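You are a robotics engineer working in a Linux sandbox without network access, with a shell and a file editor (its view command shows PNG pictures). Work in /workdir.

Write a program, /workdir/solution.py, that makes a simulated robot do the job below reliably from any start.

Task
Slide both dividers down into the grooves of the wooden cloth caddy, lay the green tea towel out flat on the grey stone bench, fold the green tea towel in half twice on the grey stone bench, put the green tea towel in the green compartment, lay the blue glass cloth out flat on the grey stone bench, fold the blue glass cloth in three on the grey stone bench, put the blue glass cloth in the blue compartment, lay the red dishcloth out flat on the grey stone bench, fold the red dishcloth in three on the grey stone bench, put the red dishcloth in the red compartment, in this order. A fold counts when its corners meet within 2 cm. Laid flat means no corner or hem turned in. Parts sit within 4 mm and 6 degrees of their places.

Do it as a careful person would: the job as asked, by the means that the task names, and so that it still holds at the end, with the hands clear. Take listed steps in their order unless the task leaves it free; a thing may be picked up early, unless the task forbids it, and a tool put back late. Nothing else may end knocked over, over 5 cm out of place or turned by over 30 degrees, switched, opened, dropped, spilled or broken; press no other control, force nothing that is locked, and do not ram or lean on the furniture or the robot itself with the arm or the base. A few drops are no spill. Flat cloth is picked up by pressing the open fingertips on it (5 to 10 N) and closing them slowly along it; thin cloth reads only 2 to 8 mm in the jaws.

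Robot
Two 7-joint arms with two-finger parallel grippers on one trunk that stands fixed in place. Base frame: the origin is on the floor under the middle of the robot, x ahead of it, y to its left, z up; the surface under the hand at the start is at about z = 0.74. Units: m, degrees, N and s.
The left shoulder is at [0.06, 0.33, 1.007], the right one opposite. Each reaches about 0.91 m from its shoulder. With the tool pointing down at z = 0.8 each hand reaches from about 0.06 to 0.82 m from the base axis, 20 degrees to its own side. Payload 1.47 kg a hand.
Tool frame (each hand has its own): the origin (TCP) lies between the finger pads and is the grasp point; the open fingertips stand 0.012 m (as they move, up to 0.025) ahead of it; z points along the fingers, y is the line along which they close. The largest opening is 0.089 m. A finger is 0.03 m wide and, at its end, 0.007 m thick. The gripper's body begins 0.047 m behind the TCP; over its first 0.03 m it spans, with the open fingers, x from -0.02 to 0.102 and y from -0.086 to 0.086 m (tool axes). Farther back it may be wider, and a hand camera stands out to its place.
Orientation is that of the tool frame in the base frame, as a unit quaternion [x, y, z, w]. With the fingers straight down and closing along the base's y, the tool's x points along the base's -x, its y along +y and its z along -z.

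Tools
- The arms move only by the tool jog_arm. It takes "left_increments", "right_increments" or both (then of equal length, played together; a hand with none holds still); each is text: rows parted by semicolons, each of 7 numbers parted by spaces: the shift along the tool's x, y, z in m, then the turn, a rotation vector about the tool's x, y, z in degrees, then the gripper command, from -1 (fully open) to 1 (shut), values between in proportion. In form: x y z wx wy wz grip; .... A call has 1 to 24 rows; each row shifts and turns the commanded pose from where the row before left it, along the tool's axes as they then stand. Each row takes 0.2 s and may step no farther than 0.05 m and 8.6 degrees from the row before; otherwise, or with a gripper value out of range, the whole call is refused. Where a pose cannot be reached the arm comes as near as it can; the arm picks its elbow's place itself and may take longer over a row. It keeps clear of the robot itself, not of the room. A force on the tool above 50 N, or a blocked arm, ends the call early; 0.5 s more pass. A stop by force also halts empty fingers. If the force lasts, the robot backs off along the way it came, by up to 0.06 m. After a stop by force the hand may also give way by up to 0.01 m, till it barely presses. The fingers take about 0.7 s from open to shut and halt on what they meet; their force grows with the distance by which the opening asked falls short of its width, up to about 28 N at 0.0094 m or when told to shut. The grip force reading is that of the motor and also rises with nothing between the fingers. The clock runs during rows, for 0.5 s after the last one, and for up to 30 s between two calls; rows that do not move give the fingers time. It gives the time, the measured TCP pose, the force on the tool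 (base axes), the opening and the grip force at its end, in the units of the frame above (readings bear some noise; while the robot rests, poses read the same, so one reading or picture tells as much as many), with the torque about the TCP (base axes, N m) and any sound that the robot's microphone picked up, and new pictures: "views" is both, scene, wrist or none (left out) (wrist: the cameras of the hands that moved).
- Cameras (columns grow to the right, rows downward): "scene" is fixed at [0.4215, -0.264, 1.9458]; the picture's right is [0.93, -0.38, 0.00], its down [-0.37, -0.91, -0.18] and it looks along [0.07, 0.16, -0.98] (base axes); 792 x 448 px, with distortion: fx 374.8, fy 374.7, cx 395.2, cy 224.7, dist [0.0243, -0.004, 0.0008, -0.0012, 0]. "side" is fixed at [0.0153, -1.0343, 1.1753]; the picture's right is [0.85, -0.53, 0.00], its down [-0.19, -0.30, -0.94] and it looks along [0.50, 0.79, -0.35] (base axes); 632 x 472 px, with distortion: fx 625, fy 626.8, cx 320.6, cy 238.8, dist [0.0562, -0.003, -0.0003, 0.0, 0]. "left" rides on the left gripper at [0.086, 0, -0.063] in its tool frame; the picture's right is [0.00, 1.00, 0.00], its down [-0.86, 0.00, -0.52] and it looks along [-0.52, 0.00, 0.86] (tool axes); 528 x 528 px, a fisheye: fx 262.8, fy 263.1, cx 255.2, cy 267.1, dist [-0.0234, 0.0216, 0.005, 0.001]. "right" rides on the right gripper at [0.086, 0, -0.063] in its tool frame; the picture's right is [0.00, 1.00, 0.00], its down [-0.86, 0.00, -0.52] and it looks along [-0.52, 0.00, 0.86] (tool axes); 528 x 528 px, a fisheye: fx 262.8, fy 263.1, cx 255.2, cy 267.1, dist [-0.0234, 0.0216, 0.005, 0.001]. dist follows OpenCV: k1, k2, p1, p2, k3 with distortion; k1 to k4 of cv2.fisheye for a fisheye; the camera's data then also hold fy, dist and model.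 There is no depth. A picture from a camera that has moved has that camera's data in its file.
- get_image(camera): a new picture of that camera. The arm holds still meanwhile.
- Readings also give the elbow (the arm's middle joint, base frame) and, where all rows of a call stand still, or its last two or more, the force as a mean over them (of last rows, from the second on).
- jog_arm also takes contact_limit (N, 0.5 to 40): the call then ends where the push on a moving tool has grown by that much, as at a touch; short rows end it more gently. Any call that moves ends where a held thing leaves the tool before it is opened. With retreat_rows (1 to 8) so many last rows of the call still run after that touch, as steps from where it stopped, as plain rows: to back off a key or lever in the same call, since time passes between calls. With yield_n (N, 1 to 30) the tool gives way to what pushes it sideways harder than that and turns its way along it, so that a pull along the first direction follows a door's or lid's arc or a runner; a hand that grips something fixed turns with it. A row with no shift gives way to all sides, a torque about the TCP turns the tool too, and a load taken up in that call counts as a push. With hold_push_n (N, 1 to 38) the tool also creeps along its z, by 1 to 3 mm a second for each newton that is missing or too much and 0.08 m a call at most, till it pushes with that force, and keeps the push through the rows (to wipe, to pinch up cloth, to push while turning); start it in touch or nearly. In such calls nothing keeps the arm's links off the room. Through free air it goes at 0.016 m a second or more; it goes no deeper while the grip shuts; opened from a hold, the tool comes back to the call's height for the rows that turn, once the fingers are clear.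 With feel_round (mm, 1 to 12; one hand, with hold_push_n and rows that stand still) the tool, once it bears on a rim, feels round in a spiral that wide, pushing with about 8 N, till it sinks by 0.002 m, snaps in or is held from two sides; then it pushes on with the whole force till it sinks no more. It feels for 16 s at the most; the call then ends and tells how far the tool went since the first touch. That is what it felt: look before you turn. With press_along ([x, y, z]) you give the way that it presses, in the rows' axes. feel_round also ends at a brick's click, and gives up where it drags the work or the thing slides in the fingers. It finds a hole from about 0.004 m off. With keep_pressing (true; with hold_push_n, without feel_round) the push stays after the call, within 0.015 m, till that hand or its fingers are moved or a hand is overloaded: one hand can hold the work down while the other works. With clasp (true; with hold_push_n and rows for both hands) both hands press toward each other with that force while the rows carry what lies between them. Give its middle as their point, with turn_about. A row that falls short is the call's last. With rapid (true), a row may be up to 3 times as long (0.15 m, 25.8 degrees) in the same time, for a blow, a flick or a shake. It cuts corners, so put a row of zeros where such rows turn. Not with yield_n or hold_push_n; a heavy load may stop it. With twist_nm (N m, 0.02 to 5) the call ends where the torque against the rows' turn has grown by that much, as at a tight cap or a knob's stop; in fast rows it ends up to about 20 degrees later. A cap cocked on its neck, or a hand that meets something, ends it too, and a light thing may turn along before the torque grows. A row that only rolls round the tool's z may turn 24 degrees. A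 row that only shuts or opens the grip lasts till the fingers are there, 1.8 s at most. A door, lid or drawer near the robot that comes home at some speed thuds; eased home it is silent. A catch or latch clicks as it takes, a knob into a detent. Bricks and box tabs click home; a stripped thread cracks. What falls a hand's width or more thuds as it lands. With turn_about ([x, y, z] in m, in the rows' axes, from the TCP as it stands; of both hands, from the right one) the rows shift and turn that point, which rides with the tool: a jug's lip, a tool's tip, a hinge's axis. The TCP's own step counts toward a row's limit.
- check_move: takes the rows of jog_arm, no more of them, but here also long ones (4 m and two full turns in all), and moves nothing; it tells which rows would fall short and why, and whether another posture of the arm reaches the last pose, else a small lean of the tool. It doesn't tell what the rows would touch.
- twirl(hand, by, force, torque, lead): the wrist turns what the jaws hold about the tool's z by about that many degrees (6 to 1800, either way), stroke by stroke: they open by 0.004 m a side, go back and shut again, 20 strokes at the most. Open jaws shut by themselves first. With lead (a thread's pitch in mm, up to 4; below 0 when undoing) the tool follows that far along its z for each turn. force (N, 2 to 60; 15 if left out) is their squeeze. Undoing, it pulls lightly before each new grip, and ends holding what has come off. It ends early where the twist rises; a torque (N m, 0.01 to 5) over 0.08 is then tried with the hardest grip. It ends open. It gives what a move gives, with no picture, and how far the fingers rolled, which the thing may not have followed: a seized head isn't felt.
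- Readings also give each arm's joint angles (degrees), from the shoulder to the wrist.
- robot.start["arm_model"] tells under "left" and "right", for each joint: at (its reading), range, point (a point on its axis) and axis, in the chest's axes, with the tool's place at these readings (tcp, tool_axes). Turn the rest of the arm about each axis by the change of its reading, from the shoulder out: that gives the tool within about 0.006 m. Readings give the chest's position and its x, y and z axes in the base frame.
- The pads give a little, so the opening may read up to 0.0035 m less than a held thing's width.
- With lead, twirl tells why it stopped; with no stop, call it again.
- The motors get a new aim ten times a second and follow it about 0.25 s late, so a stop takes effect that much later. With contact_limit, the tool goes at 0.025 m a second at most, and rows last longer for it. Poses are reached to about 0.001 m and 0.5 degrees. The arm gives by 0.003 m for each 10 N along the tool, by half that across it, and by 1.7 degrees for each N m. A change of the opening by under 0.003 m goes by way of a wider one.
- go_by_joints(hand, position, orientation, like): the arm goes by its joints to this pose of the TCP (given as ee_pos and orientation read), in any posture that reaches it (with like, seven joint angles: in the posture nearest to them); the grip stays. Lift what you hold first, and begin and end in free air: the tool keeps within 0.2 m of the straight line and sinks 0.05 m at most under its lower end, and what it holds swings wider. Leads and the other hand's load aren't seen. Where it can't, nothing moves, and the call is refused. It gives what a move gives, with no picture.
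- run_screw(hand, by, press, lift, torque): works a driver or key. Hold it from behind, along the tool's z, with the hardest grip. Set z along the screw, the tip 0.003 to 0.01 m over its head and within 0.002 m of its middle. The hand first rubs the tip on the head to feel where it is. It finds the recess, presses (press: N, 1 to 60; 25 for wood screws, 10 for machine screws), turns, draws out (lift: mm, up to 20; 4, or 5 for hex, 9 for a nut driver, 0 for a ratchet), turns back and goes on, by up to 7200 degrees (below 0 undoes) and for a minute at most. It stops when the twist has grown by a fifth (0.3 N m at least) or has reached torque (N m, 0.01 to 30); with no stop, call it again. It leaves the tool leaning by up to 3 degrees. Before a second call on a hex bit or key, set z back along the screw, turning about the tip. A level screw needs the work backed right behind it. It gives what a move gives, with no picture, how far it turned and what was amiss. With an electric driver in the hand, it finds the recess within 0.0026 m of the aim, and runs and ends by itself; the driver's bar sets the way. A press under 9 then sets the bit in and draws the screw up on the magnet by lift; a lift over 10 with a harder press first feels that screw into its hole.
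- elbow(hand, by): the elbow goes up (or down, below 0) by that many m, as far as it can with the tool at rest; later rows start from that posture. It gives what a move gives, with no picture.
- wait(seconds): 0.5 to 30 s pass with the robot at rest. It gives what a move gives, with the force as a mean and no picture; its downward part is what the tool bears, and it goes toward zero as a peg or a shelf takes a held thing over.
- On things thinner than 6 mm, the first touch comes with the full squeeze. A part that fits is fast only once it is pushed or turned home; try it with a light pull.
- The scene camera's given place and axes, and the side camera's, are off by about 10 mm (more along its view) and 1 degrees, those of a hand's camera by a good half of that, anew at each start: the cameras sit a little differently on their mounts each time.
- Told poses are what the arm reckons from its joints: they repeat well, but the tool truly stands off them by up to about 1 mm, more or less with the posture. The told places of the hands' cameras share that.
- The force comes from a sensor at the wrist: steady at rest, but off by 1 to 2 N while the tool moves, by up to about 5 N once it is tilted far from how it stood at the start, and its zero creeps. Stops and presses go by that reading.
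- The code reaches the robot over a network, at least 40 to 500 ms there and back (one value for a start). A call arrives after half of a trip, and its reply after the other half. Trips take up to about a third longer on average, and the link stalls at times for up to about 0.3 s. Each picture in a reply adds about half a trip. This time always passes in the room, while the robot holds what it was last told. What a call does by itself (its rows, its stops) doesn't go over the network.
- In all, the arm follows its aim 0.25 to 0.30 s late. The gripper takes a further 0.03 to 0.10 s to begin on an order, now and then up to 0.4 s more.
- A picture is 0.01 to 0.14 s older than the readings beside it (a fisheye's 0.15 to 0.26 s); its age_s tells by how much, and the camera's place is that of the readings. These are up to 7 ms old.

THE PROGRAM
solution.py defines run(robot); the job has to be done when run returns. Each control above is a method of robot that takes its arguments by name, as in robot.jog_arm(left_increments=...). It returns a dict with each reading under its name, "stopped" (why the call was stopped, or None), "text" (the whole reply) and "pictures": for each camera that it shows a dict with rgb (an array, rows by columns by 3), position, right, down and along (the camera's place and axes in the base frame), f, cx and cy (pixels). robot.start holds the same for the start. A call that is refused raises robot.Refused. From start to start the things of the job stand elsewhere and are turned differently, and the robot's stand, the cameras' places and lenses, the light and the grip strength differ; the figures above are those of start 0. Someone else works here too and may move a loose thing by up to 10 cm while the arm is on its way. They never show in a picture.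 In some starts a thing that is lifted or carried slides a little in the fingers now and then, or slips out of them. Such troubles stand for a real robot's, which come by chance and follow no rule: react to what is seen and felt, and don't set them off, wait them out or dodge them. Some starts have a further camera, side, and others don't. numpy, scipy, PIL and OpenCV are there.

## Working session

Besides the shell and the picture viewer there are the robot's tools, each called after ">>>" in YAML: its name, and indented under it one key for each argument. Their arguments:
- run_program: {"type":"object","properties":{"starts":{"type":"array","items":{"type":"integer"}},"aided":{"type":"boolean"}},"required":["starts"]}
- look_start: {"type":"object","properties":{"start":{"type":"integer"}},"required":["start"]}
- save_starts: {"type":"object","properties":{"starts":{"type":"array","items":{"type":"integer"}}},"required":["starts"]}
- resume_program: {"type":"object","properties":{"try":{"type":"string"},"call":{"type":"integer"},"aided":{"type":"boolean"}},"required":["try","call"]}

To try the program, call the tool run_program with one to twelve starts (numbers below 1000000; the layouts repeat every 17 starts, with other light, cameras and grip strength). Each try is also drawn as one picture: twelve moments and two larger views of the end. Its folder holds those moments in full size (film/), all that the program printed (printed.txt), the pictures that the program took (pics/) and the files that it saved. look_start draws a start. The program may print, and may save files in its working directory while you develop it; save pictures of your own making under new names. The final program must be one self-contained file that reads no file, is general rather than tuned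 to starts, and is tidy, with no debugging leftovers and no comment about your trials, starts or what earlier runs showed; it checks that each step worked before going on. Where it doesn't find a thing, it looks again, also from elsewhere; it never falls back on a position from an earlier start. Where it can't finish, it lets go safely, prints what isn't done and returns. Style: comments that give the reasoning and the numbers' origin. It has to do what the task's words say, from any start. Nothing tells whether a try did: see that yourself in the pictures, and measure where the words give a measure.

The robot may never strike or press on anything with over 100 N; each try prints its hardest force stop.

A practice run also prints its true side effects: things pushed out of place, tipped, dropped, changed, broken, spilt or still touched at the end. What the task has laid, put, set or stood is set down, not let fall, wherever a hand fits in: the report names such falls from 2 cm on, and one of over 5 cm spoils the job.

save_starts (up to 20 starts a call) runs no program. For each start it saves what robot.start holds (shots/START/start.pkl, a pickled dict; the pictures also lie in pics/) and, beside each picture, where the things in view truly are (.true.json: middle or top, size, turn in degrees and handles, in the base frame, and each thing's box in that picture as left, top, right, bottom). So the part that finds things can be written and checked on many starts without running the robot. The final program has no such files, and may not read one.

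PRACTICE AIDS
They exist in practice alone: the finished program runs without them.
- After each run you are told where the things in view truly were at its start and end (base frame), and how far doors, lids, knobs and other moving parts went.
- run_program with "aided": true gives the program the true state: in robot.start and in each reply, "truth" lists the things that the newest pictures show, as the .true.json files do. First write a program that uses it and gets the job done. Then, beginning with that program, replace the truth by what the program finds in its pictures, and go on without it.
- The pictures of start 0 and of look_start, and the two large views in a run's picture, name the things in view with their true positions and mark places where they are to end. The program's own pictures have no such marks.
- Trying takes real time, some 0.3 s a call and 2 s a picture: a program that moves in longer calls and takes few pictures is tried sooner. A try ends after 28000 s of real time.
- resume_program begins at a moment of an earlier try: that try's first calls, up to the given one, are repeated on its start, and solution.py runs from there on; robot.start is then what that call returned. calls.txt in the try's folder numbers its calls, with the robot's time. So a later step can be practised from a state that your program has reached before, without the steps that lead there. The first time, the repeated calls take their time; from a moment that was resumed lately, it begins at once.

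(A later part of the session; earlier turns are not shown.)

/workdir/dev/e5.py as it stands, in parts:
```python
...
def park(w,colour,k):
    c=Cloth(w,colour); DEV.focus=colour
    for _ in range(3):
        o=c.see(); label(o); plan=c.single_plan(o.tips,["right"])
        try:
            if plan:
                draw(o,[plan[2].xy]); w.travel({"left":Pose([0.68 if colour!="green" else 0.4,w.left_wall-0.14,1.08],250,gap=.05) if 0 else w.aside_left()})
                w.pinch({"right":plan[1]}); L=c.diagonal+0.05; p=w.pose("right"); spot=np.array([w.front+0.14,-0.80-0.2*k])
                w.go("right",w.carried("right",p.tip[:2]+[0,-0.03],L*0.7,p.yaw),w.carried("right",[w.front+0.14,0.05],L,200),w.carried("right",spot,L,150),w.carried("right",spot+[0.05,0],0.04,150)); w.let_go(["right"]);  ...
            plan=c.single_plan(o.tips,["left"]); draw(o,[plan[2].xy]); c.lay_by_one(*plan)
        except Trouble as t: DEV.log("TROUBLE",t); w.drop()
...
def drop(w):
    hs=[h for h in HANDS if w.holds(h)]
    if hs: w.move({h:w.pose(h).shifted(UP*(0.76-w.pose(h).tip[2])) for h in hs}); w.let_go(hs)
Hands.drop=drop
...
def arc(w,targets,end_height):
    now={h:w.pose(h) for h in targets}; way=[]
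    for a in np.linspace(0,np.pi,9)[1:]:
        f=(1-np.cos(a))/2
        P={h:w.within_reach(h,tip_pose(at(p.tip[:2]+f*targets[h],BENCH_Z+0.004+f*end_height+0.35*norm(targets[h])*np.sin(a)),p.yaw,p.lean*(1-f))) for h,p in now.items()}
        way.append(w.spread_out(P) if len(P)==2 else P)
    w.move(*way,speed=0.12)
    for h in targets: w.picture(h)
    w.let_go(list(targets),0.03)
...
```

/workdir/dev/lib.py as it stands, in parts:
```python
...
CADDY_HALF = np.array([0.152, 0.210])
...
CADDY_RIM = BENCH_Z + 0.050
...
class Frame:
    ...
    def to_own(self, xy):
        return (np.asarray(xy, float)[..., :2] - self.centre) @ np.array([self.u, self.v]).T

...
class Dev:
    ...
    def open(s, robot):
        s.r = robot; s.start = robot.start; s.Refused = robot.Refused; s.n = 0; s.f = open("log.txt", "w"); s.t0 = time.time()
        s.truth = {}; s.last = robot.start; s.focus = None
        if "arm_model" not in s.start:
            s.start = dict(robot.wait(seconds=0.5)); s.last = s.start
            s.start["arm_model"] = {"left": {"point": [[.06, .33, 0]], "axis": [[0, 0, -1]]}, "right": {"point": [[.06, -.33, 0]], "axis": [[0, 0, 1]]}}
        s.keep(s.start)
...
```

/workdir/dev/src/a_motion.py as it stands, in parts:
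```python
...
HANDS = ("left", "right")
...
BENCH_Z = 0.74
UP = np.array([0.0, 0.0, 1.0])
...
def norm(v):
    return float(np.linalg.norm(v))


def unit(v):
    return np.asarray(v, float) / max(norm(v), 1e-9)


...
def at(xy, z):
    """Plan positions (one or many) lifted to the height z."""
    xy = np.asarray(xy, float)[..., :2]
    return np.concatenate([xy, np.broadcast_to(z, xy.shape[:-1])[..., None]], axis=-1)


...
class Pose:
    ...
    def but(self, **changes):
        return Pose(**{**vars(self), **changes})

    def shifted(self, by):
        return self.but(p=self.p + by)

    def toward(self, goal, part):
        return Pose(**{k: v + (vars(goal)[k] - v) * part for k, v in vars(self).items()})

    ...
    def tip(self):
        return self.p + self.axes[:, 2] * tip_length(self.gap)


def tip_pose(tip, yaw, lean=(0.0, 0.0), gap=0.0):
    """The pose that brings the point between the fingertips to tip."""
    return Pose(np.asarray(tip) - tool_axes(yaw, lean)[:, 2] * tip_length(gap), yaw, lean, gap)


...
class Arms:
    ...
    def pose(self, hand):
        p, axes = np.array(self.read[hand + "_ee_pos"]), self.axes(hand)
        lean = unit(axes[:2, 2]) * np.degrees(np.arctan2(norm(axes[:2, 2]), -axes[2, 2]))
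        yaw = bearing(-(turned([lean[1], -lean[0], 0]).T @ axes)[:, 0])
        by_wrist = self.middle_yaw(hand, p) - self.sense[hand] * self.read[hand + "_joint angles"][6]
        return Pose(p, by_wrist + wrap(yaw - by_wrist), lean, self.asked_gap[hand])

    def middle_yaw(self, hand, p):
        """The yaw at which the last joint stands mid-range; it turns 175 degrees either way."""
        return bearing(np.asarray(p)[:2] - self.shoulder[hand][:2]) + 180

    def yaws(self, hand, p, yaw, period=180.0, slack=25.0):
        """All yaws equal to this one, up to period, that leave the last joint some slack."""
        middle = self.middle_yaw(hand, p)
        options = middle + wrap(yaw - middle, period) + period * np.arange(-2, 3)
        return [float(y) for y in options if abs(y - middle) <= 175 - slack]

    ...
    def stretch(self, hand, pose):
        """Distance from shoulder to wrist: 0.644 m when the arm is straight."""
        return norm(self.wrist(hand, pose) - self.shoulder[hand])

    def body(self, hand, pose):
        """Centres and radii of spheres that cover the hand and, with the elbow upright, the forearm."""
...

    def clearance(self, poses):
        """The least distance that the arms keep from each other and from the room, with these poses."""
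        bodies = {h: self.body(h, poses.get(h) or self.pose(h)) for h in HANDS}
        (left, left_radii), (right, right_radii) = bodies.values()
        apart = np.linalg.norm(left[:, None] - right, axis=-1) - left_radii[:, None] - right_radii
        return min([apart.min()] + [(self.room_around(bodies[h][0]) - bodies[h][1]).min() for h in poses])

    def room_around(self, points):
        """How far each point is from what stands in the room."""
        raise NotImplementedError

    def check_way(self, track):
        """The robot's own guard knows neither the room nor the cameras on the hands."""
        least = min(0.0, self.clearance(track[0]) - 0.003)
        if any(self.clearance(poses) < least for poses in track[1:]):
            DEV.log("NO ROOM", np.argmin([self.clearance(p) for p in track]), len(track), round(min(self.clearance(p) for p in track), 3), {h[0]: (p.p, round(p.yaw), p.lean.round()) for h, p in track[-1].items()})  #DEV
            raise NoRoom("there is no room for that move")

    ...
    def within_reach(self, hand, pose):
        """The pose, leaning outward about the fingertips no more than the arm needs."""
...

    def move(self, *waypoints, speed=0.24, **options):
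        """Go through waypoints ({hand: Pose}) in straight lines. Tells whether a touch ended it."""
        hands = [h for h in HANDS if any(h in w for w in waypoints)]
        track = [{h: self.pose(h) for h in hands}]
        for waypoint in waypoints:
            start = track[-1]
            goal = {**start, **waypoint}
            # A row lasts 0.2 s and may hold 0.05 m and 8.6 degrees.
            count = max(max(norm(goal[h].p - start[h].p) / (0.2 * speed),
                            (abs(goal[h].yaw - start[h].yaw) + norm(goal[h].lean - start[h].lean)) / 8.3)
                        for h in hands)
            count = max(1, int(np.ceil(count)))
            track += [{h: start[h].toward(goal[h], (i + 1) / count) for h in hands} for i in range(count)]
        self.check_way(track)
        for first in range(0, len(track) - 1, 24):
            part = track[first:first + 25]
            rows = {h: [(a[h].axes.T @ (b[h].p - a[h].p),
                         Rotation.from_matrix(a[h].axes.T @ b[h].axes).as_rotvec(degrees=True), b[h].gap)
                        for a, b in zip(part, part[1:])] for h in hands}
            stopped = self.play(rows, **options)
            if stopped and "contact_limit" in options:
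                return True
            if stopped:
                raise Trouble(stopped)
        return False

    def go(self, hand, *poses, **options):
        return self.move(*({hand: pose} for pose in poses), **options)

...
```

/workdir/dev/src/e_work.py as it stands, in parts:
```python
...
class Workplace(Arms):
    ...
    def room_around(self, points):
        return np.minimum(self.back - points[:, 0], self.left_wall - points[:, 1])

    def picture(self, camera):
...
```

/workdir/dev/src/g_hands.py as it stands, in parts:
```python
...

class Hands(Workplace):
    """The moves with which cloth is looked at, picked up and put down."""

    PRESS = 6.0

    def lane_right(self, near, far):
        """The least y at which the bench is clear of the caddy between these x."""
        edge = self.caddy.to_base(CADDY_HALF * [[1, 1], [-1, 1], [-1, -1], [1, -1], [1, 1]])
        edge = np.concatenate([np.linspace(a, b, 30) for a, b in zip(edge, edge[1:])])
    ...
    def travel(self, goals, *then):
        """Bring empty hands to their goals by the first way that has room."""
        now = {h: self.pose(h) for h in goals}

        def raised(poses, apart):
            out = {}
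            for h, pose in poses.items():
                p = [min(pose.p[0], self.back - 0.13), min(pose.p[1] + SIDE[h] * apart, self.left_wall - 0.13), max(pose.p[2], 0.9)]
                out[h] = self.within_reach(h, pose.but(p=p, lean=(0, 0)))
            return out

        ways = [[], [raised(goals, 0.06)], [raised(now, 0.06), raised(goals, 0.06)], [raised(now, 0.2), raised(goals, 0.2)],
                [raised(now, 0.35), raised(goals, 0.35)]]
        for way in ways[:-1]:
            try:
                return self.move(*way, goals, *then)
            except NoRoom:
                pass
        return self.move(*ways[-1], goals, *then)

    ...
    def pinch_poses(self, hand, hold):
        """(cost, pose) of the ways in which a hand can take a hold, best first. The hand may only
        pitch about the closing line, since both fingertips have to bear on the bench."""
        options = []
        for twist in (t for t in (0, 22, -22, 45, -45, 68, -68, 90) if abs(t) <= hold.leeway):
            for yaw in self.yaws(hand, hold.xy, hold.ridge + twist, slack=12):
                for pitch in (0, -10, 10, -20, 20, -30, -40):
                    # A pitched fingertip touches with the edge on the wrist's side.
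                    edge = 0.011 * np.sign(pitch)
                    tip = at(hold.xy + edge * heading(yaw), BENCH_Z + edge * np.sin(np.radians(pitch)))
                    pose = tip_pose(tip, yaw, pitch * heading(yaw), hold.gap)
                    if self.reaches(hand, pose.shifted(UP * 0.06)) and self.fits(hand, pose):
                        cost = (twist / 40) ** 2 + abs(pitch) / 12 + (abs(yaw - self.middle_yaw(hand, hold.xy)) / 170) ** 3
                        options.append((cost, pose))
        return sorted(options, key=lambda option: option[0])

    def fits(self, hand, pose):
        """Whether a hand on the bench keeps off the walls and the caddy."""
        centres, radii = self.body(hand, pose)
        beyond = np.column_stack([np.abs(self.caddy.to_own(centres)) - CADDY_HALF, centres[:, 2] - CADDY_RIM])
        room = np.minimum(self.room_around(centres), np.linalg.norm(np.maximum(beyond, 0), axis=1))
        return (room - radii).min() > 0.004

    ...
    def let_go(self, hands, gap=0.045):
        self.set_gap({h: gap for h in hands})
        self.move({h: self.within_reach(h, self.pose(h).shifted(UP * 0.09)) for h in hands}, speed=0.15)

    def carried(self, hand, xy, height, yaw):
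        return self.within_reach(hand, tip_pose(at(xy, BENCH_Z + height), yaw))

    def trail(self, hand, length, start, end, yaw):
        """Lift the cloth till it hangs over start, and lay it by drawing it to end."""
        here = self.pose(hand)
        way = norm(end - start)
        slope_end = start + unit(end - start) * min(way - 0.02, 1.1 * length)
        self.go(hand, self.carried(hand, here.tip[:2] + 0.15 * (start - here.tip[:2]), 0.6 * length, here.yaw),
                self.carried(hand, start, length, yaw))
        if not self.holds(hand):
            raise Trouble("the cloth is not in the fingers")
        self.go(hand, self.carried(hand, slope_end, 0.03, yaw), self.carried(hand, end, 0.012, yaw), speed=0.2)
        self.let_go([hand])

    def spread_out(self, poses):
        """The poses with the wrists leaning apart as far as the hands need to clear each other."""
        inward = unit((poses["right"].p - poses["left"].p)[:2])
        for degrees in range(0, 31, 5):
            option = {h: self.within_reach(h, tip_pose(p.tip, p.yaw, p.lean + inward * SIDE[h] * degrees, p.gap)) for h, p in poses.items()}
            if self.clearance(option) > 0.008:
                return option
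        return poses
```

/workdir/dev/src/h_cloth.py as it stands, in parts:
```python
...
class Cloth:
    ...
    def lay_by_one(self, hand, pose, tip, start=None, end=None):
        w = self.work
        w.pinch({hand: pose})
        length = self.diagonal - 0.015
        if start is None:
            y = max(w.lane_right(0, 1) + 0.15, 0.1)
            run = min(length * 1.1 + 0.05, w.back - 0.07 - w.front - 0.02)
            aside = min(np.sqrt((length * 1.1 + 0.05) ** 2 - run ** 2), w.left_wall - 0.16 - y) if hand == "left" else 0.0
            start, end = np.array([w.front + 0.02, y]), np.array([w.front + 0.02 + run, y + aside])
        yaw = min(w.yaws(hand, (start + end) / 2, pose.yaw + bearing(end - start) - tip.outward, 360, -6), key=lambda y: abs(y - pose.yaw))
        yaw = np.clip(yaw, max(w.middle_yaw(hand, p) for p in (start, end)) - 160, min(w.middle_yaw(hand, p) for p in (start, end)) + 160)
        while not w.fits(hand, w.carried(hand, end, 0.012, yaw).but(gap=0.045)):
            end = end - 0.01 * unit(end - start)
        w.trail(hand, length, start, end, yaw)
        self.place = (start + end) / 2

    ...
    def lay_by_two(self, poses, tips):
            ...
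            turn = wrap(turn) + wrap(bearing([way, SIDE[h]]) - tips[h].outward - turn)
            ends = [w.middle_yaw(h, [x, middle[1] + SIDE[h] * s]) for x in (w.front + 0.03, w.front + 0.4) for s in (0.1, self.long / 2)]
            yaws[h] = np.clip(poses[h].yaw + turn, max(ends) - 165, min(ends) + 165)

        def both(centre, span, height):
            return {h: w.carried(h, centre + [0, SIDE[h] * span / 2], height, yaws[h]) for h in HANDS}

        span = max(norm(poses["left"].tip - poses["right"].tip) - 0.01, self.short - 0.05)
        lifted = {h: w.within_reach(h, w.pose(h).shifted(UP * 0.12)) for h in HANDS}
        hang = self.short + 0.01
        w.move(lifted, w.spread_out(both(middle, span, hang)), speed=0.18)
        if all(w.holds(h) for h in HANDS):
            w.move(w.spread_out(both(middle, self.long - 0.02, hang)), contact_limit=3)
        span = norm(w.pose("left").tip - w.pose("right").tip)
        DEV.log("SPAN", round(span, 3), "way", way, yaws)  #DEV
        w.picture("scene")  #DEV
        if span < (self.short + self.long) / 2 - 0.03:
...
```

```bash
cd /workdir/dev && python3 - <<'E'
s=open('src/a_motion.py').read()
old=s[s.index("    def clearance(self, poses):"):s.index("    def room_around(self")]
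new='''    def margins(self, poses):
        """The distances that the arms keep from each other and from the room, with these poses."""
        bodies = {h: self.body(h, poses.get(h) or self.pose(h)) for h in HANDS}
        (left, left_radii), (right, right_radii) = bodies.values()
        apart = np.linalg.norm(left[:, None] - right, axis=-1) - left_radii[:, None] - right_radii
        # The fingers, first in a body, are there to touch things.
        return np.concatenate([apart.min(axis=0)] + [self.room_around(bodies[h][0][2:]) - bodies[h][1][2:] for h in poses])

    def clearance(self, poses):
        return float(self.margins(poses).min())

'''
s=s.replace(old,new)
old=s[s.index("    def move(self, *waypoints"):s.index("        for first in range(0, len(track)")]
new='''    def track(self, waypoints, speed):
        """Poses row by row, on straight lines from where the hands are through waypoints ({hand: Pose})."""
        hands = [h for h in HANDS if any(h in w for w in waypoints)]
        track = [{h: self.pose(h) for h in hands}]
        for waypoint in waypoints:
            start = track[-1]
            goal = {**start, **waypoint}
            # A row lasts 0.2 s and may hold 0.05 m and 8.6 degrees.
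            count = max(max(norm(goal[h].p - start[h].p) / (0.2 * speed),
                            norm([goal[h].yaw - start[h].yaw, *(goal[h].lean - start[h].lean)]) / 8.0)
                        for h in hands)
            count = max(1, int(np.ceil(count)))
            track += [{h: start[h].toward(goal[h], (i + 1) / count) for h in hands} for i in range(count)]
        return track

    def eased(self, track):
        """The track with the same fingertips, but the wrists swung as far as reach and room demand."""
        def posed(change):
            return {h: tip_pose(p.tip, p.yaw + c[0], p.lean + c[1:], p.gap)
                    for (h, p), c in zip(wanted.items(), change.reshape(-1, 3))}

        def faults(change):
            poses = posed(change)
            limits = [(self.stretch(h, p) - 0.618, 0.2 - self.stretch(h, p),
                       (abs(p.yaw - self.middle_yaw(h, p.p)) - 158) / 1000) for h, p in poses.items()]
            excess = np.maximum(np.r_[np.ravel(limits), 0.012 - self.margins(poses)], 0)
            return np.r_[excess / 0.003, change / 30, (change - before) / 40]

        out, before = track[:1], np.zeros(3 * len(track[0]))
        for wanted in track[1:]:
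            if norm(faults(before)) > 0.01:
                before = least_squares(faults, before + 1e-3, x_scale=10, ftol=1e-3, max_nfev=12, method="lm" if 0 else "trf").x
            out.append(posed(before))
        return out

    def carry(self, *waypoints, speed=0.24, **options):
        """Like move, where only the fingertips' way matters."""
        return self.move(*self.eased(self.track(waypoints, 0.9 * speed))[1:], speed=speed, **options)

    def move(self, *waypoints, speed=0.24, **options):
        """Go through waypoints in straight lines. Tells whether a touch ended it."""
        track = self.track(waypoints, speed)
        hands = list(track[0])
        self.check_way(track)
'''
s=s.replace(old,new)
s=s.replace('''before = least_squares(faults, before + 1e-3, x_scale=10, ftol=1e-3, max_nfev=12, method="lm" if 0 else "trf").x''','''before = least_squares(faults, before, method="lm", ftol=1e-3, max_nfev=60).x''')
open('src/a_motion.py','w').write(s)

s=open('src/e_work.py').read()
s=s.replace('''        return np.minimum(self.back - points[:, 0], self.left_wall - points[:, 1])
''','''        room = np.min([self.back - points[:, 0], self.left_wall - points[:, 1], points[:, 2] - BENCH_Z], axis=0)
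        return np.minimum(room, self.from_caddy(points)) if self.caddy else room

    def from_caddy(self, points):
        beyond = np.column_stack([np.abs(self.caddy.to_own(points)) - CADDY_HALF, points[:, 2] - CADDY_RIM])
        return np.linalg.norm(np.maximum(beyond, 0), axis=1)
''')
open('src/e_work.py','w').write(s)

s=open('src/g_hands.py').read()
s=s[:s.index("\n    def spread_out")]
s=s.replace('''        beyond = np.column_stack([np.abs(self.caddy.to_own(centres)) - CADDY_HALF, centres[:, 2] - CADDY_RIM])
        room = np.minimum(self.room_around(centres), np.linalg.norm(np.maximum(beyond, 0), axis=1))
''','''        room = np.r_[self.from_caddy(centres[:2]), self.room_around(centres[2:])]
''')
s=s.replace('''    def carried(self, hand, xy, height, yaw):
        return self.within_reach(hand, tip_pose(at(xy, BENCH_Z + height), yaw))

''','')
s=s.replace('''class Hands(Workplace):''','''def aloft(xy, height, yaw):
    """Shut fingertips at this height over the bench."""
    return tip_pose(at(xy, BENCH_Z + height), yaw)


class Hands(Workplace):''')
s=s.replace('''        self.go(hand, self.carried(hand, here.tip[:2] + 0.15 * (start - here.tip[:2]), 0.6 * length, here.yaw),
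                self.carried(hand, start, length, yaw))''','''        self.carry({hand: aloft(here.tip[:2] + 0.15 * (start - here.tip[:2]), 0.5 * length, here.yaw + 0.4 * (yaw - here.yaw))},
                   {hand: aloft(start, length, yaw)})''')
s=s.replace('''        self.go(hand, self.carried(hand, slope_end, 0.03, yaw), self.carried(hand, end, 0.012, yaw), speed=0.2)''','''        self.carry({hand: aloft(slope_end, 0.03, yaw)}, {hand: aloft(end, 0.012, yaw)}, speed=0.2)''')
s=s.replace("self.move({h: self.within_reach(h, self.pose(h).shifted(UP * 0.09)) for h in hands}, speed=0.15)","self.carry({h: self.pose(h).shifted(UP * 0.09) for h in hands}, speed=0.15)")
s=s.replace("self.yaws(hand, hold.xy, hold.ridge + twist, slack=12)","self.yaws(hand, hold.xy, hold.ridge + twist, slack=17)")
s=s.replace("return self.move(*way, goals, *then)","return self.move(*self.eased(self.track([*way, goals], 0.22))[1:-1], goals, *then)")
open('src/g_hands.py','w').write(s)

s=open('src/h_cloth.py').read()
s=s.replace('''        yaw = np.clip(yaw, max(w.middle_yaw(hand, p) for p in (start, end)) - 160, min(w.middle_yaw(hand, p) for p in (start, end)) + 160)
        while not w.fits(hand, w.carried(hand, end, 0.012, yaw).but(gap=0.045)):
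            end = end - 0.01 * unit(end - start)
''','')
s=s.replace("w.carried(h, centre","aloft(centre").replace("w.within_reach(h, w.pose(h).shifted(UP * 0.12))","w.pose(h).shifted(UP * 0.08)")
import re
s=s.replace("w.spread_out(","(").replace("w.move(","w.carry(")
open('src/h_cloth.py','w').write(s)
s=open('e5.py').read()
s=s.replace('''w.go("right",w.carried("right",p.tip[:2]+[0,-0.03],L*0.7,p.yaw),w.carried("right",[w.front+0.14,0.05],L,200),w.carried("right",spot,L,150),w.carried("right",spot+[0.05,0],0.04,150))''','''w.carry(*({"right":q} for q in (aloft(p.tip[:2]+[0,-0.05],L*0.6,p.yaw),aloft([w.front+0.14,0.05],L,200),aloft(spot,L,150),aloft(spot+[0.05,0],0.04,150))))''')
s=s.replace("w.within_reach(h,tip_pose(","(tip_pose(").replace("way.append(w.spread_out(P) if len(P)==2 else P)","way.append(P)").replace("w.move(*way,speed=0.12)","w.carry(*way,speed=0.12)")
s=s.replace("w.move({h:w.pose(h).shifted(UP*(0.76","w.carry({h:w.pose(h).shifted(UP*(0.76")
open('e5.py','w').write(s)
E
python3 build.py e5.py && time python3 fake.py 8 20; grep -vE "^(#|      )" /tmp/fk/log.txt | cut -c1-200 | tail -8;  grep -E "^#" /tmp/fk/log.txt | sed -n 22,70p | cut -c1-100 | grep -v go_by | paste - - 
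```

```text
TWO {'left': (118.71063716835008, array([-0.,  0.])), 'right': (260.3818871310104, array([ 6.6832, 39.4377]))}
SPAN 0.37 way -1.0 {'left': np.float64(112.99999999999997), 'right': np.float64(180.0)}
STATE green 5 area 0.21 open 0.21 [None, 1, None, None, None, 3, 0]
TWO {'left': (118.71063716835008, array([-0.,  0.])), 'right': (260.3818871310104, array([ 6.6832, 39.4377]))}
SPAN 0.37 way -1.0 {'left': np.float64(112.99999999999997), 'right': np.float64(180.0)}
STATE green 6 area 0.21 open 0.21 [None, 1, None, None, None, 3, 0]
TWO {'left': (118.71063716835008, array([-0.,  0.])), 'right': (260.3818871310104, array([ 6.6832, 39.4377]))}
SPAN 0.37 way -1.0 {'left': np.float64(112.99999999999997), 'right': np.float64(180.0)}
#22 jog_arm {'left_increments': 9, 'right_increments': 9} real 0/2 sim 0.0	#25 get_image {'camera': 'left'} real 0/2 sim 0.0
#26 jog_arm {'left_increments': 8} real 0/2 sim 0.0	#27 jog_arm {'right_increments': 15} real 0/2 sim 0.0
#28 jog_arm {'right_increments': 4, 'hold_push_n': 6.0} real 0/2 sim 0.0	#29 jog_arm {'right_increments': 3, 'hold_push_n': 6.0} real 0/2 sim 0.0
#30 jog_arm {'right_increments': 24} real 0/2 sim 0.0	#31 jog_arm {'right_increments': 17} real 0/2 sim 0.0
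#32 jog_arm {'right_increments': 1} real 0/2 sim 0.0	#33 jog_arm {'right_increments': 4} real 0/2 sim 0.0
#34 jog_arm {'right_increments': 3} real 0/2 sim 0.0	#35 jog_arm {'left_increments': 15, 'right_increments': 15} real 0/2 sim 0.0
#38 get_image {'camera': 'left'} real 0/2 sim 0.0	#39 jog_arm {'left_increments': 8} real 0/2 sim 0.0
#40 jog_arm {'right_increments': 18} real 0/2 sim 0.0	#41 jog_arm {'right_increments': 4, 'hold_push_n': 6.0} real 0/2 sim 0.0
#42 jog_arm {'right_increments': 3, 'hold_push_n': 6.0} real 0/2 sim 0.0	#43 jog_arm {'right_increments': 24} real 0/3 sim 0.0
#44 jog_arm {'right_increments': 24} real 0/3 sim 0.0	#45 jog_arm {'right_increments': 4} real 0/3 sim 0.0
#46 jog_arm {'right_increments': 1} real 0/3 sim 0.0	#47 jog_arm {'right_increments': 4} real 0/3 sim 0.0
#48 jog_arm {'right_increments': 3} real 0/3 sim 0.0	#49 jog_arm {'left_increments': 20, 'right_increments': 20} real 0/3 sim 0.0
#52 get_image {'camera': 'left'} real 0/3 sim 0.0	#53 jog_arm {'left_increments': 22, 'right_increments': 22} real 0/3 sim 0.0
#54 jog_arm {'left_increments': 4, 'right_increments': 4, 'hold_push_n': 6.0} real 0/3 sim 0.0	#55 jog_arm {'left_increments': 3, 'right_increments': 3, 'hold_push_n': 6.0} real 0/3 sim 0.0
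#56 jog_arm {'left_increments': 17, 'right_increments': 17} real 0/3 sim 0.0	#57 jog_arm {'left_increments': 2, 'right_increments': 2, 'contact_limit': 3} real 0/3 sim 0.0
#58 get_image {'camera': 'scene'} real 0/3 sim 0.0	#59 jog_arm {'left_increments': 17, 'right_increments': 17} real 0/3 sim 0.0
#60 jog_arm {'left_increments': 1, 'right_increments': 1} real 0/3 sim 0.0	#61 jog_arm {'left_increments': 4, 'right_increments': 4} real 0/3 sim 0.0
#62 jog_arm {'left_increments': 20, 'right_increments': 20} real 0/3 sim 0.0	#64 get_image {'camera': 'left'} real 0/3 sim 0.0
#65 jog_arm {'left_increments': 22, 'right_increments': 22} real 0/3 sim 0.0	#66 jog_arm {'left_increments': 4, 'right_increments': 4, 'hold_push_n': 6.0} real 0/3 sim 0.0
#67 jog_arm {'left_increments': 3, 'right_increments': 3, 'hold_push_n': 6.0} real 0/3 sim 0.0	#68 jog_arm {'left_increments': 17, 'right_increments': 17} real 0/4 sim 0.0
#69 jog_arm {'left_increments': 2, 'right_increments': 2, 'contact_limit': 3} real 0/4 sim 0.0	#70 get_image {'camera': 'scene'} real 0/4 sim 0.0
real	0m7.776s
user	0m7.827s
sys	0m0.112s
```

>>> run_program:
  starts: [34,35,36,37,38,39,40,41,42]
  aided: true

```text
start 34: the program ran to its end; ended at 271 s after 107 calls; force stops 0; side effects: none; picture: runs/009_start34/film.png
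truly, at the start (base frame, m): wooden cloth caddy middle [0.546, -0.203, 0.765], turned -163.0 degrees; caddy divider middle [0.486, -0.534, 0.766], turned -7.0 degrees; caddy divider middle [0.48, -0.578, 0.766], turned -7.0 degrees; green tea towel middle [0.763, 0.301, 0.764], its own corners [[0.704, 0.357, 0.743], [0.692, 0.221, 0.741], [0.823, 0.194, 0.78], [0.837, 0.417, 0.741]], 24% lying open; grey stone bench top [0.562, -0.4, 0.74], turned -90.0 degrees; green compartment top [0.58, -0.317, 0.745], turned -163.0 degrees; blue glass cloth middle [0.341, 0.208, 0.757], its own corners [[0.416, 0.229, 0.741], [0.42, 0.175, 0.761], [0.259, 0.141, 0.732], [0.378, 0.173, 0.763]], 28% lying open; blue compartment top [0.538, -0.175, 0.745], turned -163.0 degrees; red dishcloth middle [0.529, 0.288, 0.757], its own corners [[0.539, 0.296, 0.741], [0.503, 0.258, 0.741], [0.513, 0.356, 0.755], [0.588, 0.328, 0.741]], 21% lying open; red compartment top [0.504, -0.061, 0.745], turned -163.0 degrees; pink tray middle [0.483, -0.556, 0.749], turned -97.0 degrees
truly, at the end (base frame, m): wooden cloth caddy middle [0.546, -0.203, 0.765], turned -163.0 degrees; caddy divider middle [0.486, -0.534, 0.766], turned -7.0 degrees; caddy divider middle [0.48, -0.578, 0.766], turned -7.0 degrees; green tea towel middle [0.499, -1.012, 0.763], its own corners [[0.463, -1.01, 0.741], [0.453, -1.006, 0.743], [0.416, -1.009, 0.741], [0.525, -1.044, 0.741]], 18% lying open; grey stone bench top [0.562, -0.4, 0.74], turned -90.0 degrees; green compartment top [0.58, -0.317, 0.745], turned -163.0 degrees; blue glass cloth middle [0.575, 0.193, 0.749], its own corners [[0.549, 0.151, 0.741], [0.722, 0.208, 0.741], [0.52, 0.206, 0.741], [0.463, 0.183, 0.75]], 42% lying open;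 blue compartment top [0.538, -0.175, 0.745], turned -163.0 degrees; red dishcloth middle [0.432, -0.814, 0.758], its own corners [[0.356, -0.872, 0.741], [0.389, -0.746, 0.755], [0.482, -0.761, 0.774], [0.514, -0.797, 0.745]], 26% lying open; red compartment top [0.504, -0.061, 0.745], turned -163.0 degrees; pink tray middle [0.483, -0.556, 0.749], turned -97.0 degrees

start 35: the program ran to its end; ended at 344 s after 133 calls; force stops 0; side effects: none; picture: runs/009_start35/film.png
truly, at the start (base frame, m): wooden cloth caddy middle [0.595, -0.265, 0.765], turned 76.0 degrees; caddy divider middle [0.586, -0.548, 0.766], turned 5.0 degrees; caddy divider middle [0.59, -0.592, 0.766], turned 5.0 degrees; green tea towel middle [0.837, 0.264, 0.765], its own corners [[0.737, 0.308, 0.741], [0.782, 0.184, 0.741], [0.878, 0.181, 0.743], [0.867, 0.36, 0.753]], 22% lying open; grey stone bench top [0.612, -0.4, 0.74], turned -90.0 degrees; green compartment top [0.479, -0.237, 0.745], turned 76.0 degrees; blue glass cloth middle [0.405, 0.259, 0.758], its own corners [[0.474, 0.296, 0.741], [0.473, 0.211, 0.741], [0.319, 0.181, 0.741], [0.45, 0.27, 0.767]], 27% lying open; blue compartment top [0.622, -0.272, 0.745], turned 76.0 degrees; red dishcloth middle [0.582, 0.325, 0.755], its own corners [[0.579, 0.332, 0.741], [0.631, 0.251, 0.759], [0.476, 0.242, 0.741], [0.53, 0.45, 0.741]], 45% lying open; red compartment top [0.738, -0.3, 0.745], turned 76.0 degrees
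truly, at the end (base frame, m): wooden cloth caddy middle [0.595, -0.265, 0.765], turned 76.0 degrees; caddy divider middle [0.586, -0.548, 0.766], turned 5.0 degrees; caddy divider middle [0.59, -0.592, 0.766], turned 5.0 degrees; green tea towel middle [0.524, -0.996, 0.762], its own corners [[0.523, -1.015, 0.741], [0.451, -1.02, 0.747], [0.45, -0.985, 0.783], [0.52, -1.06, 0.741]], 15% lying open; grey stone bench top [0.612, -0.4, 0.74], turned -90.0 degrees; green compartment top [0.479, -0.237, 0.745], turned 76.0 degrees; blue glass cloth middle [0.543, -0.823, 0.755], its own corners [[0.493, -0.813, 0.741], [0.515, -0.778, 0.758], [0.489, -0.823, 0.748], [0.587, -0.831, 0.741]], 23% lying open; blue compartment top [0.622, -0.272, 0.745], turned 76.0 degrees; red dishcloth middle [0.47, 0.093, 0.744], its own corners [[0.585, 0.221, 0.741], [0.574, -0.015, 0.759], [0.355, -0.026, 0.745], [0.355, 0.201, 0.756]], 89% lying open; red compartment top [0.738, -0.3, 0.745], turned 76.0 degrees

start 36: the program ran to its end; ended at 119 s after 48 calls; force stops 0; side effects: none; picture: runs/009_start36/film.png
truly, at the start (base frame, m): wooden cloth caddy middle [0.461, -0.295, 0.765], turned 90.0 degrees; caddy divider middle [0.52, -0.55, 0.766], turned 12.0 degrees; caddy divider middle [0.529, -0.593, 0.766], turned 12.0 degrees; green tea towel middle [0.717, 0.273, 0.762], its own corners [[0.648, 0.321, 0.743], [0.676, 0.197, 0.741], [0.795, 0.207, 0.742], [0.762, 0.397, 0.741]], 23% lying open; grey stone bench top [0.512, -0.4, 0.74], turned -90.0 degrees; green compartment top [0.342, -0.295, 0.745], turned 90.0 degrees; blue glass cloth middle [0.308, 0.249, 0.758], its own corners [[0.37, 0.306, 0.741], [0.386, 0.256, 0.747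], [0.249, 0.162, 0.741], [0.334, 0.256, 0.772]], 26% lying open; blue compartment top [0.49, -0.295, 0.745], turned 90.0 degrees; red dishcloth middle [0.471, 0.232, 0.755], its own corners [[0.48, 0.26, 0.741], [0.53, 0.171, 0.759], [0.366, 0.251, 0.779], [0.49, 0.352, 0.741]], 38% lying open; red compartment top [0.609, -0.296, 0.745], turned 90.0 degrees; pink tray middle [0.525, -0.572, 0.749], turned -78.0 degrees
truly, at the end (base frame, m): wooden cloth caddy middle [0.461, -0.295, 0.765], turned 90.0 degrees; caddy divider middle [0.52, -0.55, 0.766], turned 12.0 degrees; caddy divider middle [0.529, -0.593, 0.766], turned 12.0 degrees; green tea towel middle [0.425, -0.985, 0.761], its own corners [[0.383, -0.934, 0.741], [0.341, -0.969, 0.741], [0.424, -1.022, 0.741], [0.409, -0.995, 0.741]], 18% lying open; grey stone bench top [0.512, -0.4, 0.74], turned -90.0 degrees; green compartment top [0.342, -0.295, 0.745], turned 90.0 degrees; blue glass cloth middle [0.384, -0.754, 0.762], its own corners [[0.445, -0.799, 0.747], [0.446, -0.803, 0.771], [0.403, -0.823, 0.767], [0.345, -0.728, 0.745]], 18% lying open; blue compartment top [0.49, -0.295, 0.745], turned 90.0 degrees; red dishcloth middle [0.416, -0.845, 0.761], its own corners [[0.384, -0.868, 0.741], [0.469, -0.848, 0.753], [0.418, -0.775, 0.777], [0.49, -0.839, 0.753]], 22% lying open; red compartment top [0.609, -0.296, 0.745], turned 90.0 degrees
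in(DEV)
         ~~~~^^^^^
  File "solution.py", line 1213, in main
    DEV.focus=colour; c=Cloth(w,colour); o=flatten(w,c)
                                           ~~~~~~~^^^^^
  File "solution.py", line 1185, in flatten
    o=c.see(); label(o); T=DEV.cloth(c.colour)
  File "solution.py", line 1039, in see
    raise Trouble("the cloth was not found")
<run_path>.Trouble: the cloth was not found

start 37: the program ran to its end; ended at 198 s after 70 calls; force stops 0; side effects: linen blue on the floor; picture: runs/009_start37/film.png
truly, at the start (base frame, m): wooden cloth caddy middle [0.539, -0.272, 0.765], turned -99.0 degrees; caddy divider middle [0.508, -0.55, 0.766], turned -5.0 degrees; caddy divider middle [0.504, -0.594, 0.766], turned -5.0 degrees; green tea towel middle [0.714, 0.261, 0.763], its own corners [[0.647, 0.316, 0.741], [0.677, 0.18, 0.741], [0.743, 0.218, 0.752], [0.753, 0.372, 0.742]], 21% lying open; grey stone bench top [0.512, -0.4, 0.74], turned -90.0 degrees; green compartment top [0.657, -0.291, 0.745], turned -99.0 degrees; blue glass cloth middle [0.283, 0.278, 0.757], its own corners [[0.347, 0.325, 0.741], [0.383, 0.277, 0.756], [0.248, 0.159, 0.743], [0.284, 0.267, 0.766]], 32% lying open; blue compartment top [0.511, -0.267, 0.745], turned -99.0 degrees; red dishcloth middle [0.467, 0.277, 0.757], its own corners [[0.469, 0.296, 0.741], [0.544, 0.195, 0.749], [0.459, 0.266, 0.788], [0.427, 0.405, 0.741]], 39% lying open; red compartment top [0.394, -0.248, 0.745], turned -99.0 degrees
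truly, at the end (base frame, m): wooden cloth caddy middle [0.539, -0.272, 0.765], turned -99.0 degrees; caddy divider middle [0.508, -0.55, 0.766], turned -5.0 degrees; caddy divider middle [0.504, -0.594, 0.766], turned -5.0 degrees; green tea towel middle [0.425, -1.021, 0.758], its own corners [[0.388, -0.964, 0.746], [0.415, -0.983, 0.75], [0.425, -1.0, 0.745], [0.411, -1.053, 0.741]], 19% lying open; grey stone bench top [0.512, -0.4, 0.74], turned -90.0 degrees; green compartment top [0.657, -0.291, 0.745], turned -99.0 degrees; blue glass cloth middle [0.214, 0.1, 0.028], its own corners [[0.18, 0.241, 0.005], [0.149, 0.042, 0.096], [0.259, -0.04, 0.001], [0.213, 0.192, 0.001]], 44% lying open; blue compartment top [0.511, -0.267, 0.745], turned -99.0 degrees; red dishcloth middle [0.457, -0.811, 0.76], its own corners [[0.439, -0.791, 0.743], [0.402, -0.826, 0.741], [0.39, -0.744, 0.741], [0.493, -0.796, 0.741]], 24% lying open; red compartment top [0.394, -0.248, 0.745], turned -99.0 degrees; pink tray middle [0.506, -0.572, 0.749], turned -95.0 degrees
in(DEV)
         ~~~~^^^^^
  File "solution.py", line 1213, in main
    DEV.focus=colour; c=Cloth(w,colour); o=flatten(w,c)
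                                           ~~~~~~~^^^^^
  File "solution.py", line 1185, in flatten
    o=c.see(); label(o); T=DEV.cloth(c.colour)
  File "solution.py", line 1039, in see
    raise Trouble("the cloth was not found")
<run_path>.Trouble: the cloth was not found

start 38: the program ran to its end; ended at 289 s after 121 calls; force stops 1, the hardest at 50 N; side effects: linen red on the floor; picture: runs/009_start38/film.png
truly, at the start (base frame, m): wooden cloth caddy middle [0.514, -0.204, 0.765], turned -96.0 degrees; caddy divider middle [0.445, -0.486, 0.766], turned -17.0 degrees; caddy divider middle [0.433, -0.528, 0.766], turned -17.0 degrees; green tea towel middle [0.715, 0.341, 0.763], its own corners [[0.653, 0.382, 0.741], [0.676, 0.249, 0.741], [0.753, 0.361, 0.803], [0.711, 0.457, 0.742]], 23% lying open; grey stone bench top [0.512, -0.35, 0.74], turned -90.0 degrees; green compartment top [0.632, -0.216, 0.745], turned -96.0 degrees; blue glass cloth middle [0.307, 0.288, 0.757], its own corners [[0.381, 0.331, 0.741], [0.399, 0.271, 0.756], [0.244, 0.196, 0.741], [0.3, 0.298, 0.792]], 30% lying open; blue compartment top [0.485, -0.201, 0.745], turned -96.0 degrees; red dishcloth middle [0.468, 0.406, 0.755], its own corners [[0.479, 0.438, 0.741], [0.536, 0.312, 0.747], [0.415, 0.351, 0.753], [0.451, 0.535, 0.741]], 37% lying open; red compartment top [0.367, -0.189, 0.745], turned -96.0 degrees
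truly, at the end (base frame, m): wooden cloth caddy middle [0.514, -0.204, 0.765], turned -96.0 degrees; caddy divider middle [0.445, -0.486, 0.766], turned -17.0 degrees; caddy divider middle [0.433, -0.528, 0.766], turned -17.0 degrees; green tea towel middle [0.45, -1.02, 0.759], its own corners [[0.4, -0.924, 0.741], [0.396, -1.021, 0.756], [0.396, -0.989, 0.745], [0.408, -1.0, 0.741]], 20% lying open; grey stone bench top [0.512, -0.35, 0.74], turned -90.0 degrees; green compartment top [0.632, -0.216, 0.745], turned -96.0 degrees; blue glass cloth middle [0.387, -0.778, 0.758], its own corners [[0.418, -0.783, 0.741], [0.459, -0.817, 0.747], [0.426, -0.849, 0.747], [0.366, -0.728, 0.741]], 25% lying open; blue compartment top [0.485, -0.201, 0.745], turned -96.0 degrees; red dishcloth middle [0.234, 0.094, 0.034], its own corners [[0.171, 0.017, 0.047], [0.208, 0.172, 0.061], [0.298, 0.078, 0.022], [0.324, 0.041, 0.008]], 32% lying open; red compartment top [0.367, -0.189, 0.745], turned -96.0 degrees; pink tray middle [0.439, -0.507, 0.749], turned -107.0 degrees
in(DEV)
         ~~~~^^^^^
  File "solution.py", line 1213, in main
    DEV.focus=colour; c=Cloth(w,colour); o=flatten(w,c)
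                                           ~~~~~~~^^^^^
  File "solution.py", line 1185, in flatten
    o=c.see(); label(o); T=DEV.cloth(c.colour)
  File "solution.py", line 1039, in see
    raise Trouble("the cloth was not found")
<run_path>.Trouble: the cloth was not found

start 39: the program ran to its end; ended at 292 s after 117 calls; force stops 0; side effects: none; picture: runs/009_start39/film.png
truly, at the start (base frame, m): wooden cloth caddy middle [0.522, -0.198, 0.765], turned 106.0 degrees; caddy divider middle [0.533, -0.502, 0.766], turned -19.0 degrees; caddy divider middle [0.519, -0.544, 0.766], turned -19.0 degrees; green tea towel middle [0.721, 0.4, 0.76], its own corners [[0.648, 0.442, 0.741], [0.69, 0.303, 0.741], [0.733, 0.48, 0.76], [0.727, 0.558, 0.741]], 27% lying open; grey stone bench top [0.512, -0.35, 0.74], turned -90.0 degrees; green compartment top [0.408, -0.231, 0.745], turned 106.0 degrees; blue glass cloth middle [0.279, 0.34, 0.755], its own corners [[0.365, 0.368, 0.746], [0.378, 0.306, 0.757], [0.219, 0.259, 0.706], [0.281, 0.346, 0.792]], 31% lying open; blue compartment top [0.55, -0.19, 0.745], turned 106.0 degrees; red dishcloth middle [0.471, 0.318, 0.757], its own corners [[0.473, 0.344, 0.741], [0.531, 0.257, 0.756], [0.381, 0.288, 0.741], [0.437, 0.415, 0.741]], 32% lying open; red compartment top [0.664, -0.157, 0.745], turned 106.0 degrees
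truly, at the end (base frame, m): wooden cloth caddy middle [0.522, -0.198, 0.765], turned 106.0 degrees; caddy divider middle [0.533, -0.502, 0.766], turned -19.0 degrees; caddy divider middle [0.519, -0.544, 0.766], turned -19.0 degrees; green tea towel middle [0.42, -1.022, 0.763], its own corners [[0.371, -0.979, 0.743], [0.465, -1.088, 0.741], [0.395, -0.989, 0.797], [0.432, -1.001, 0.741]], 17% lying open; grey stone bench top [0.512, -0.35, 0.74], turned -90.0 degrees; green compartment top [0.408, -0.231, 0.745], turned 106.0 degrees; blue glass cloth middle [0.504, 0.158, 0.747], its own corners [[0.443, 0.151, 0.743], [0.669, 0.152, 0.741], [0.453, 0.131, 0.741], [0.349, 0.184, 0.744]], 57% lying open; blue compartment top [0.55, -0.19, 0.745], turned 106.0 degrees; red dishcloth middle [0.452, -0.811, 0.762], its own corners [[0.459, -0.779, 0.741], [0.398, -0.879, 0.748], [0.376, -0.787, 0.741], [0.437, -0.817, 0.746]], 20% lying open; red compartment top [0.664, -0.157, 0.745], turned 106.0 degrees; pink tray middle [0.526, -0.523, 0.749], turned -109.0 degrees

start 40: the program ran to its end; ended at 281 s after 107 calls; force stops 0; side effects: none; picture: runs/009_start40/film.png
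truly, at the start (base frame, m): wooden cloth caddy middle [0.544, -0.365, 0.765], turned -95.0 degrees; caddy divider middle [0.508, -0.602, 0.766], turned -5.0 degrees; caddy divider middle [0.504, -0.646, 0.766], turned -5.0 degrees; green tea towel middle [0.768, 0.199, 0.765], its own corners [[0.683, 0.252, 0.741], [0.722, 0.14, 0.741], [0.815, 0.123, 0.823], [0.811, 0.316, 0.747]], 22% lying open; grey stone bench top [0.562, -0.45, 0.74], turned -90.0 degrees; green compartment top [0.662, -0.375, 0.745], turned -95.0 degrees; blue glass cloth middle [0.326, 0.271, 0.748], its own corners [[0.412, 0.311, 0.753], [0.428, 0.25, 0.761], [0.278, 0.172, 0.741], [0.223, 0.301, 0.682]], 37% lying open; blue compartment top [0.515, -0.363, 0.745], turned -95.0 degrees; red dishcloth middle [0.533, 0.182, 0.757], its own corners [[0.525, 0.192, 0.741], [0.592, 0.088, 0.744], [0.539, 0.206, 0.777], [0.531, 0.306, 0.741]], 35% lying open; red compartment top [0.396, -0.353, 0.745], turned -95.0 degrees
truly, at the end (base frame, m): wooden cloth caddy middle [0.544, -0.365, 0.765], turned -95.0 degrees; caddy divider middle [0.508, -0.602, 0.766], turned -5.0 degrees; caddy divider middle [0.504, -0.646, 0.766], turned -5.0 degrees; green tea towel middle [0.505, -1.003, 0.761], its own corners [[0.484, -1.005, 0.744], [0.466, -1.025, 0.77], [0.434, -1.02, 0.741], [0.503, -1.02, 0.741]], 19% lying open; grey stone bench top [0.562, -0.45, 0.74], turned -90.0 degrees; green compartment top [0.662, -0.375, 0.745], turned -95.0 degrees; blue glass cloth middle [0.427, -0.788, 0.762], its own corners [[0.497, -0.766, 0.747], [0.51, -0.798, 0.779], [0.469, -0.832, 0.752], [0.394, -0.725, 0.743]], 19% lying open; blue compartment top [0.515, -0.363, 0.745], turned -95.0 degrees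; red dishcloth middle [0.55, 0.096, 0.748], its own corners [[0.493, 0.137, 0.741], [0.715, 0.089, 0.741], [0.516, 0.118, 0.741], [0.394, 0.065, 0.745]], 54% lying open; red compartment top [0.396, -0.353, 0.745], turned -95.0 degrees; pink tray middle [0.506, -0.624, 0.749], turned -95.0 degrees

start 41: the program ran to its end; ended at 281 s after 121 calls; force stops 0; side effects: linen blue is still touched; picture: runs/009_start41/film.png
truly, at the start (base frame, m): wooden cloth caddy middle [0.525, -0.223, 0.765], turned 73.0 degrees; caddy divider middle [0.42, -0.539, 0.766], turned -5.0 degrees; caddy divider middle [0.416, -0.583, 0.766], turned -5.0 degrees; green tea towel middle [0.716, 0.271, 0.763], its own corners [[0.631, 0.304, 0.741], [0.667, 0.175, 0.745], [0.755, 0.291, 0.757], [0.718, 0.426, 0.742]], 26% lying open; grey stone bench top [0.512, -0.4, 0.74], turned -90.0 degrees; green compartment top [0.411, -0.189, 0.745], turned 73.0 degrees; blue glass cloth middle [0.299, 0.246, 0.764], its own corners [[0.349, 0.293, 0.741], [0.395, 0.249, 0.742], [0.252, 0.137, 0.746], [0.318, 0.241, 0.77]], 30% lying open; blue compartment top [0.552, -0.232, 0.745], turned 73.0 degrees; red dishcloth middle [0.479, 0.288, 0.757], its own corners [[0.489, 0.296, 0.741], [0.453, 0.258, 0.741], [0.463, 0.356, 0.755], [0.538, 0.328, 0.741]], 21% lying open; red compartment top [0.666, -0.267, 0.745], turned 73.0 degrees
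truly, at the end (base frame, m): wooden cloth caddy middle [0.525, -0.223, 0.765], turned 73.0 degrees; caddy divider middle [0.42, -0.539, 0.766], turned -5.0 degrees; caddy divider middle [0.416, -0.583, 0.766], turned -5.0 degrees; green tea towel middle [0.435, -1.007, 0.761], its own corners [[0.358, -0.986, 0.741], [0.4, -1.035, 0.769], [0.353, -1.005, 0.745], [0.483, -0.977, 0.741]], 16% lying open; grey stone bench top [0.512, -0.4, 0.74], turned -90.0 degrees; green compartment top [0.411, -0.189, 0.745], turned 73.0 degrees; blue glass cloth middle [0.261, 0.121, 0.918], its own corners [[0.291, 0.16, 0.87], [0.263, 0.111, 0.8], [0.237, 0.152, 0.832], [0.301, 0.143, 0.987]], 17% lying open; blue compartment top [0.552, -0.232, 0.745], turned 73.0 degrees; red dishcloth middle [0.385, -0.802, 0.761], its own corners [[0.321, -0.845, 0.741], [0.389, -0.851, 0.741], [0.437, -0.778, 0.791], [0.384, -0.718, 0.741]], 19% lying open; red compartment top [0.666, -0.267, 0.745], turned 73.0 degrees; pink tray middle [0.418, -0.561, 0.749], turned -95.0 degrees
y", line 251, in carry
    return self.move(*self.eased(self.track(waypoints, 0.9 * speed))[1:], speed=speed, **options)
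           ~~~~~~~~~^^^^^^^^^^^^^^^^^^^^^^^^^^^^^^^^^^^^^^^^^^^^^^^^^^^^^^^^^^^^^^^^^^^^^^^^^^^^^
  File "solution.py", line 267, in move
    raise Trouble(stopped)
<run_path>.Trouble: stopped in row 2 (left hand): the arm was blocked; the commanded pose is now the measured one

start 42: the program ran to its end; ended at 245 s after 89 calls; force stops 0; side effects: linen blue on the floor; picture: runs/009_start42/film.png
truly, at the start (base frame, m): wooden cloth caddy middle [0.544, -0.26, 0.765], turned -95.0 degrees; caddy divider middle [0.535, -0.541, 0.766], turned 0.0 degrees; caddy divider middle [0.535, -0.585, 0.766], turned 0.0 degrees; green tea towel middle [0.726, 0.265, 0.762], its own corners [[0.664, 0.303, 0.741], [0.693, 0.19, 0.741], [0.723, 0.202, 0.774], [0.781, 0.394, 0.741]], 23% lying open; grey stone bench top [0.512, -0.4, 0.74], turned -90.0 degrees; green compartment top [0.663, -0.269, 0.745], turned -95.0 degrees; blue glass cloth middle [0.248, 0.3, 0.718], its own corners [[0.358, 0.332, 0.741], [0.313, 0.187, 0.741], [0.177, 0.248, 0.609], [0.205, 0.31, 0.693]], 44% lying open; blue compartment top [0.516, -0.258, 0.745], turned -95.0 degrees; red dishcloth middle [0.5, 0.317, 0.758], its own corners [[0.555, 0.347, 0.741], [0.544, 0.228, 0.764], [0.45, 0.257, 0.741], [0.449, 0.41, 0.742]], 33% lying open; red compartment top [0.397, -0.248, 0.745], turned -95.0 degrees
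truly, at the end (base frame, m): wooden cloth caddy middle [0.544, -0.26, 0.765], turned -95.0 degrees; caddy divider middle [0.535, -0.541, 0.766], turned 0.0 degrees; caddy divider middle [0.535, -0.585, 0.766], turned 0.0 degrees; green tea towel middle [0.429, -1.016, 0.764], its own corners [[0.427, -1.034, 0.744], [0.424, -0.922, 0.759], [0.381, -0.943, 0.741], [0.428, -1.035, 0.743]], 16% lying open; grey stone bench top [0.512, -0.4, 0.74], turned -90.0 degrees; green compartment top [0.663, -0.269, 0.745], turned -95.0 degrees; blue glass cloth middle [0.22, 0.05, 0.046], its own corners [[0.193, 0.069, 0.065], [0.291, 0.011, 0.015], [0.215, 0.103, 0.025], [0.223, 0.177, 0.001]], 37% lying open; blue compartment top [0.516, -0.258, 0.745], turned -95.0 degrees; red dishcloth middle [0.43, -0.819, 0.764], its own corners [[0.402, -0.866, 0.743], [0.383, -0.765, 0.753], [0.391, -0.77, 0.757], [0.437, -0.755, 0.741]], 21% lying open; red compartment top [0.397, -0.248, 0.745], turned -95.0 degrees; pink tray middle [0.535, -0.563, 0.749], turned -90.0 degrees
in(DEV)
         ~~~~^^^^^
  File "solution.py", line 1213, in main
    DEV.focus=colour; c=Cloth(w,colour); o=flatten(w,c)
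                                           ~~~~~~~^^^^^
  File "solution.py", line 1185, in flatten
    o=c.see(); label(o); T=DEV.cloth(c.colour)
  File "solution.py", line 1039, in see
    raise Trouble("the cloth was not found")
<run_path>.Trouble: the cloth was not found
```

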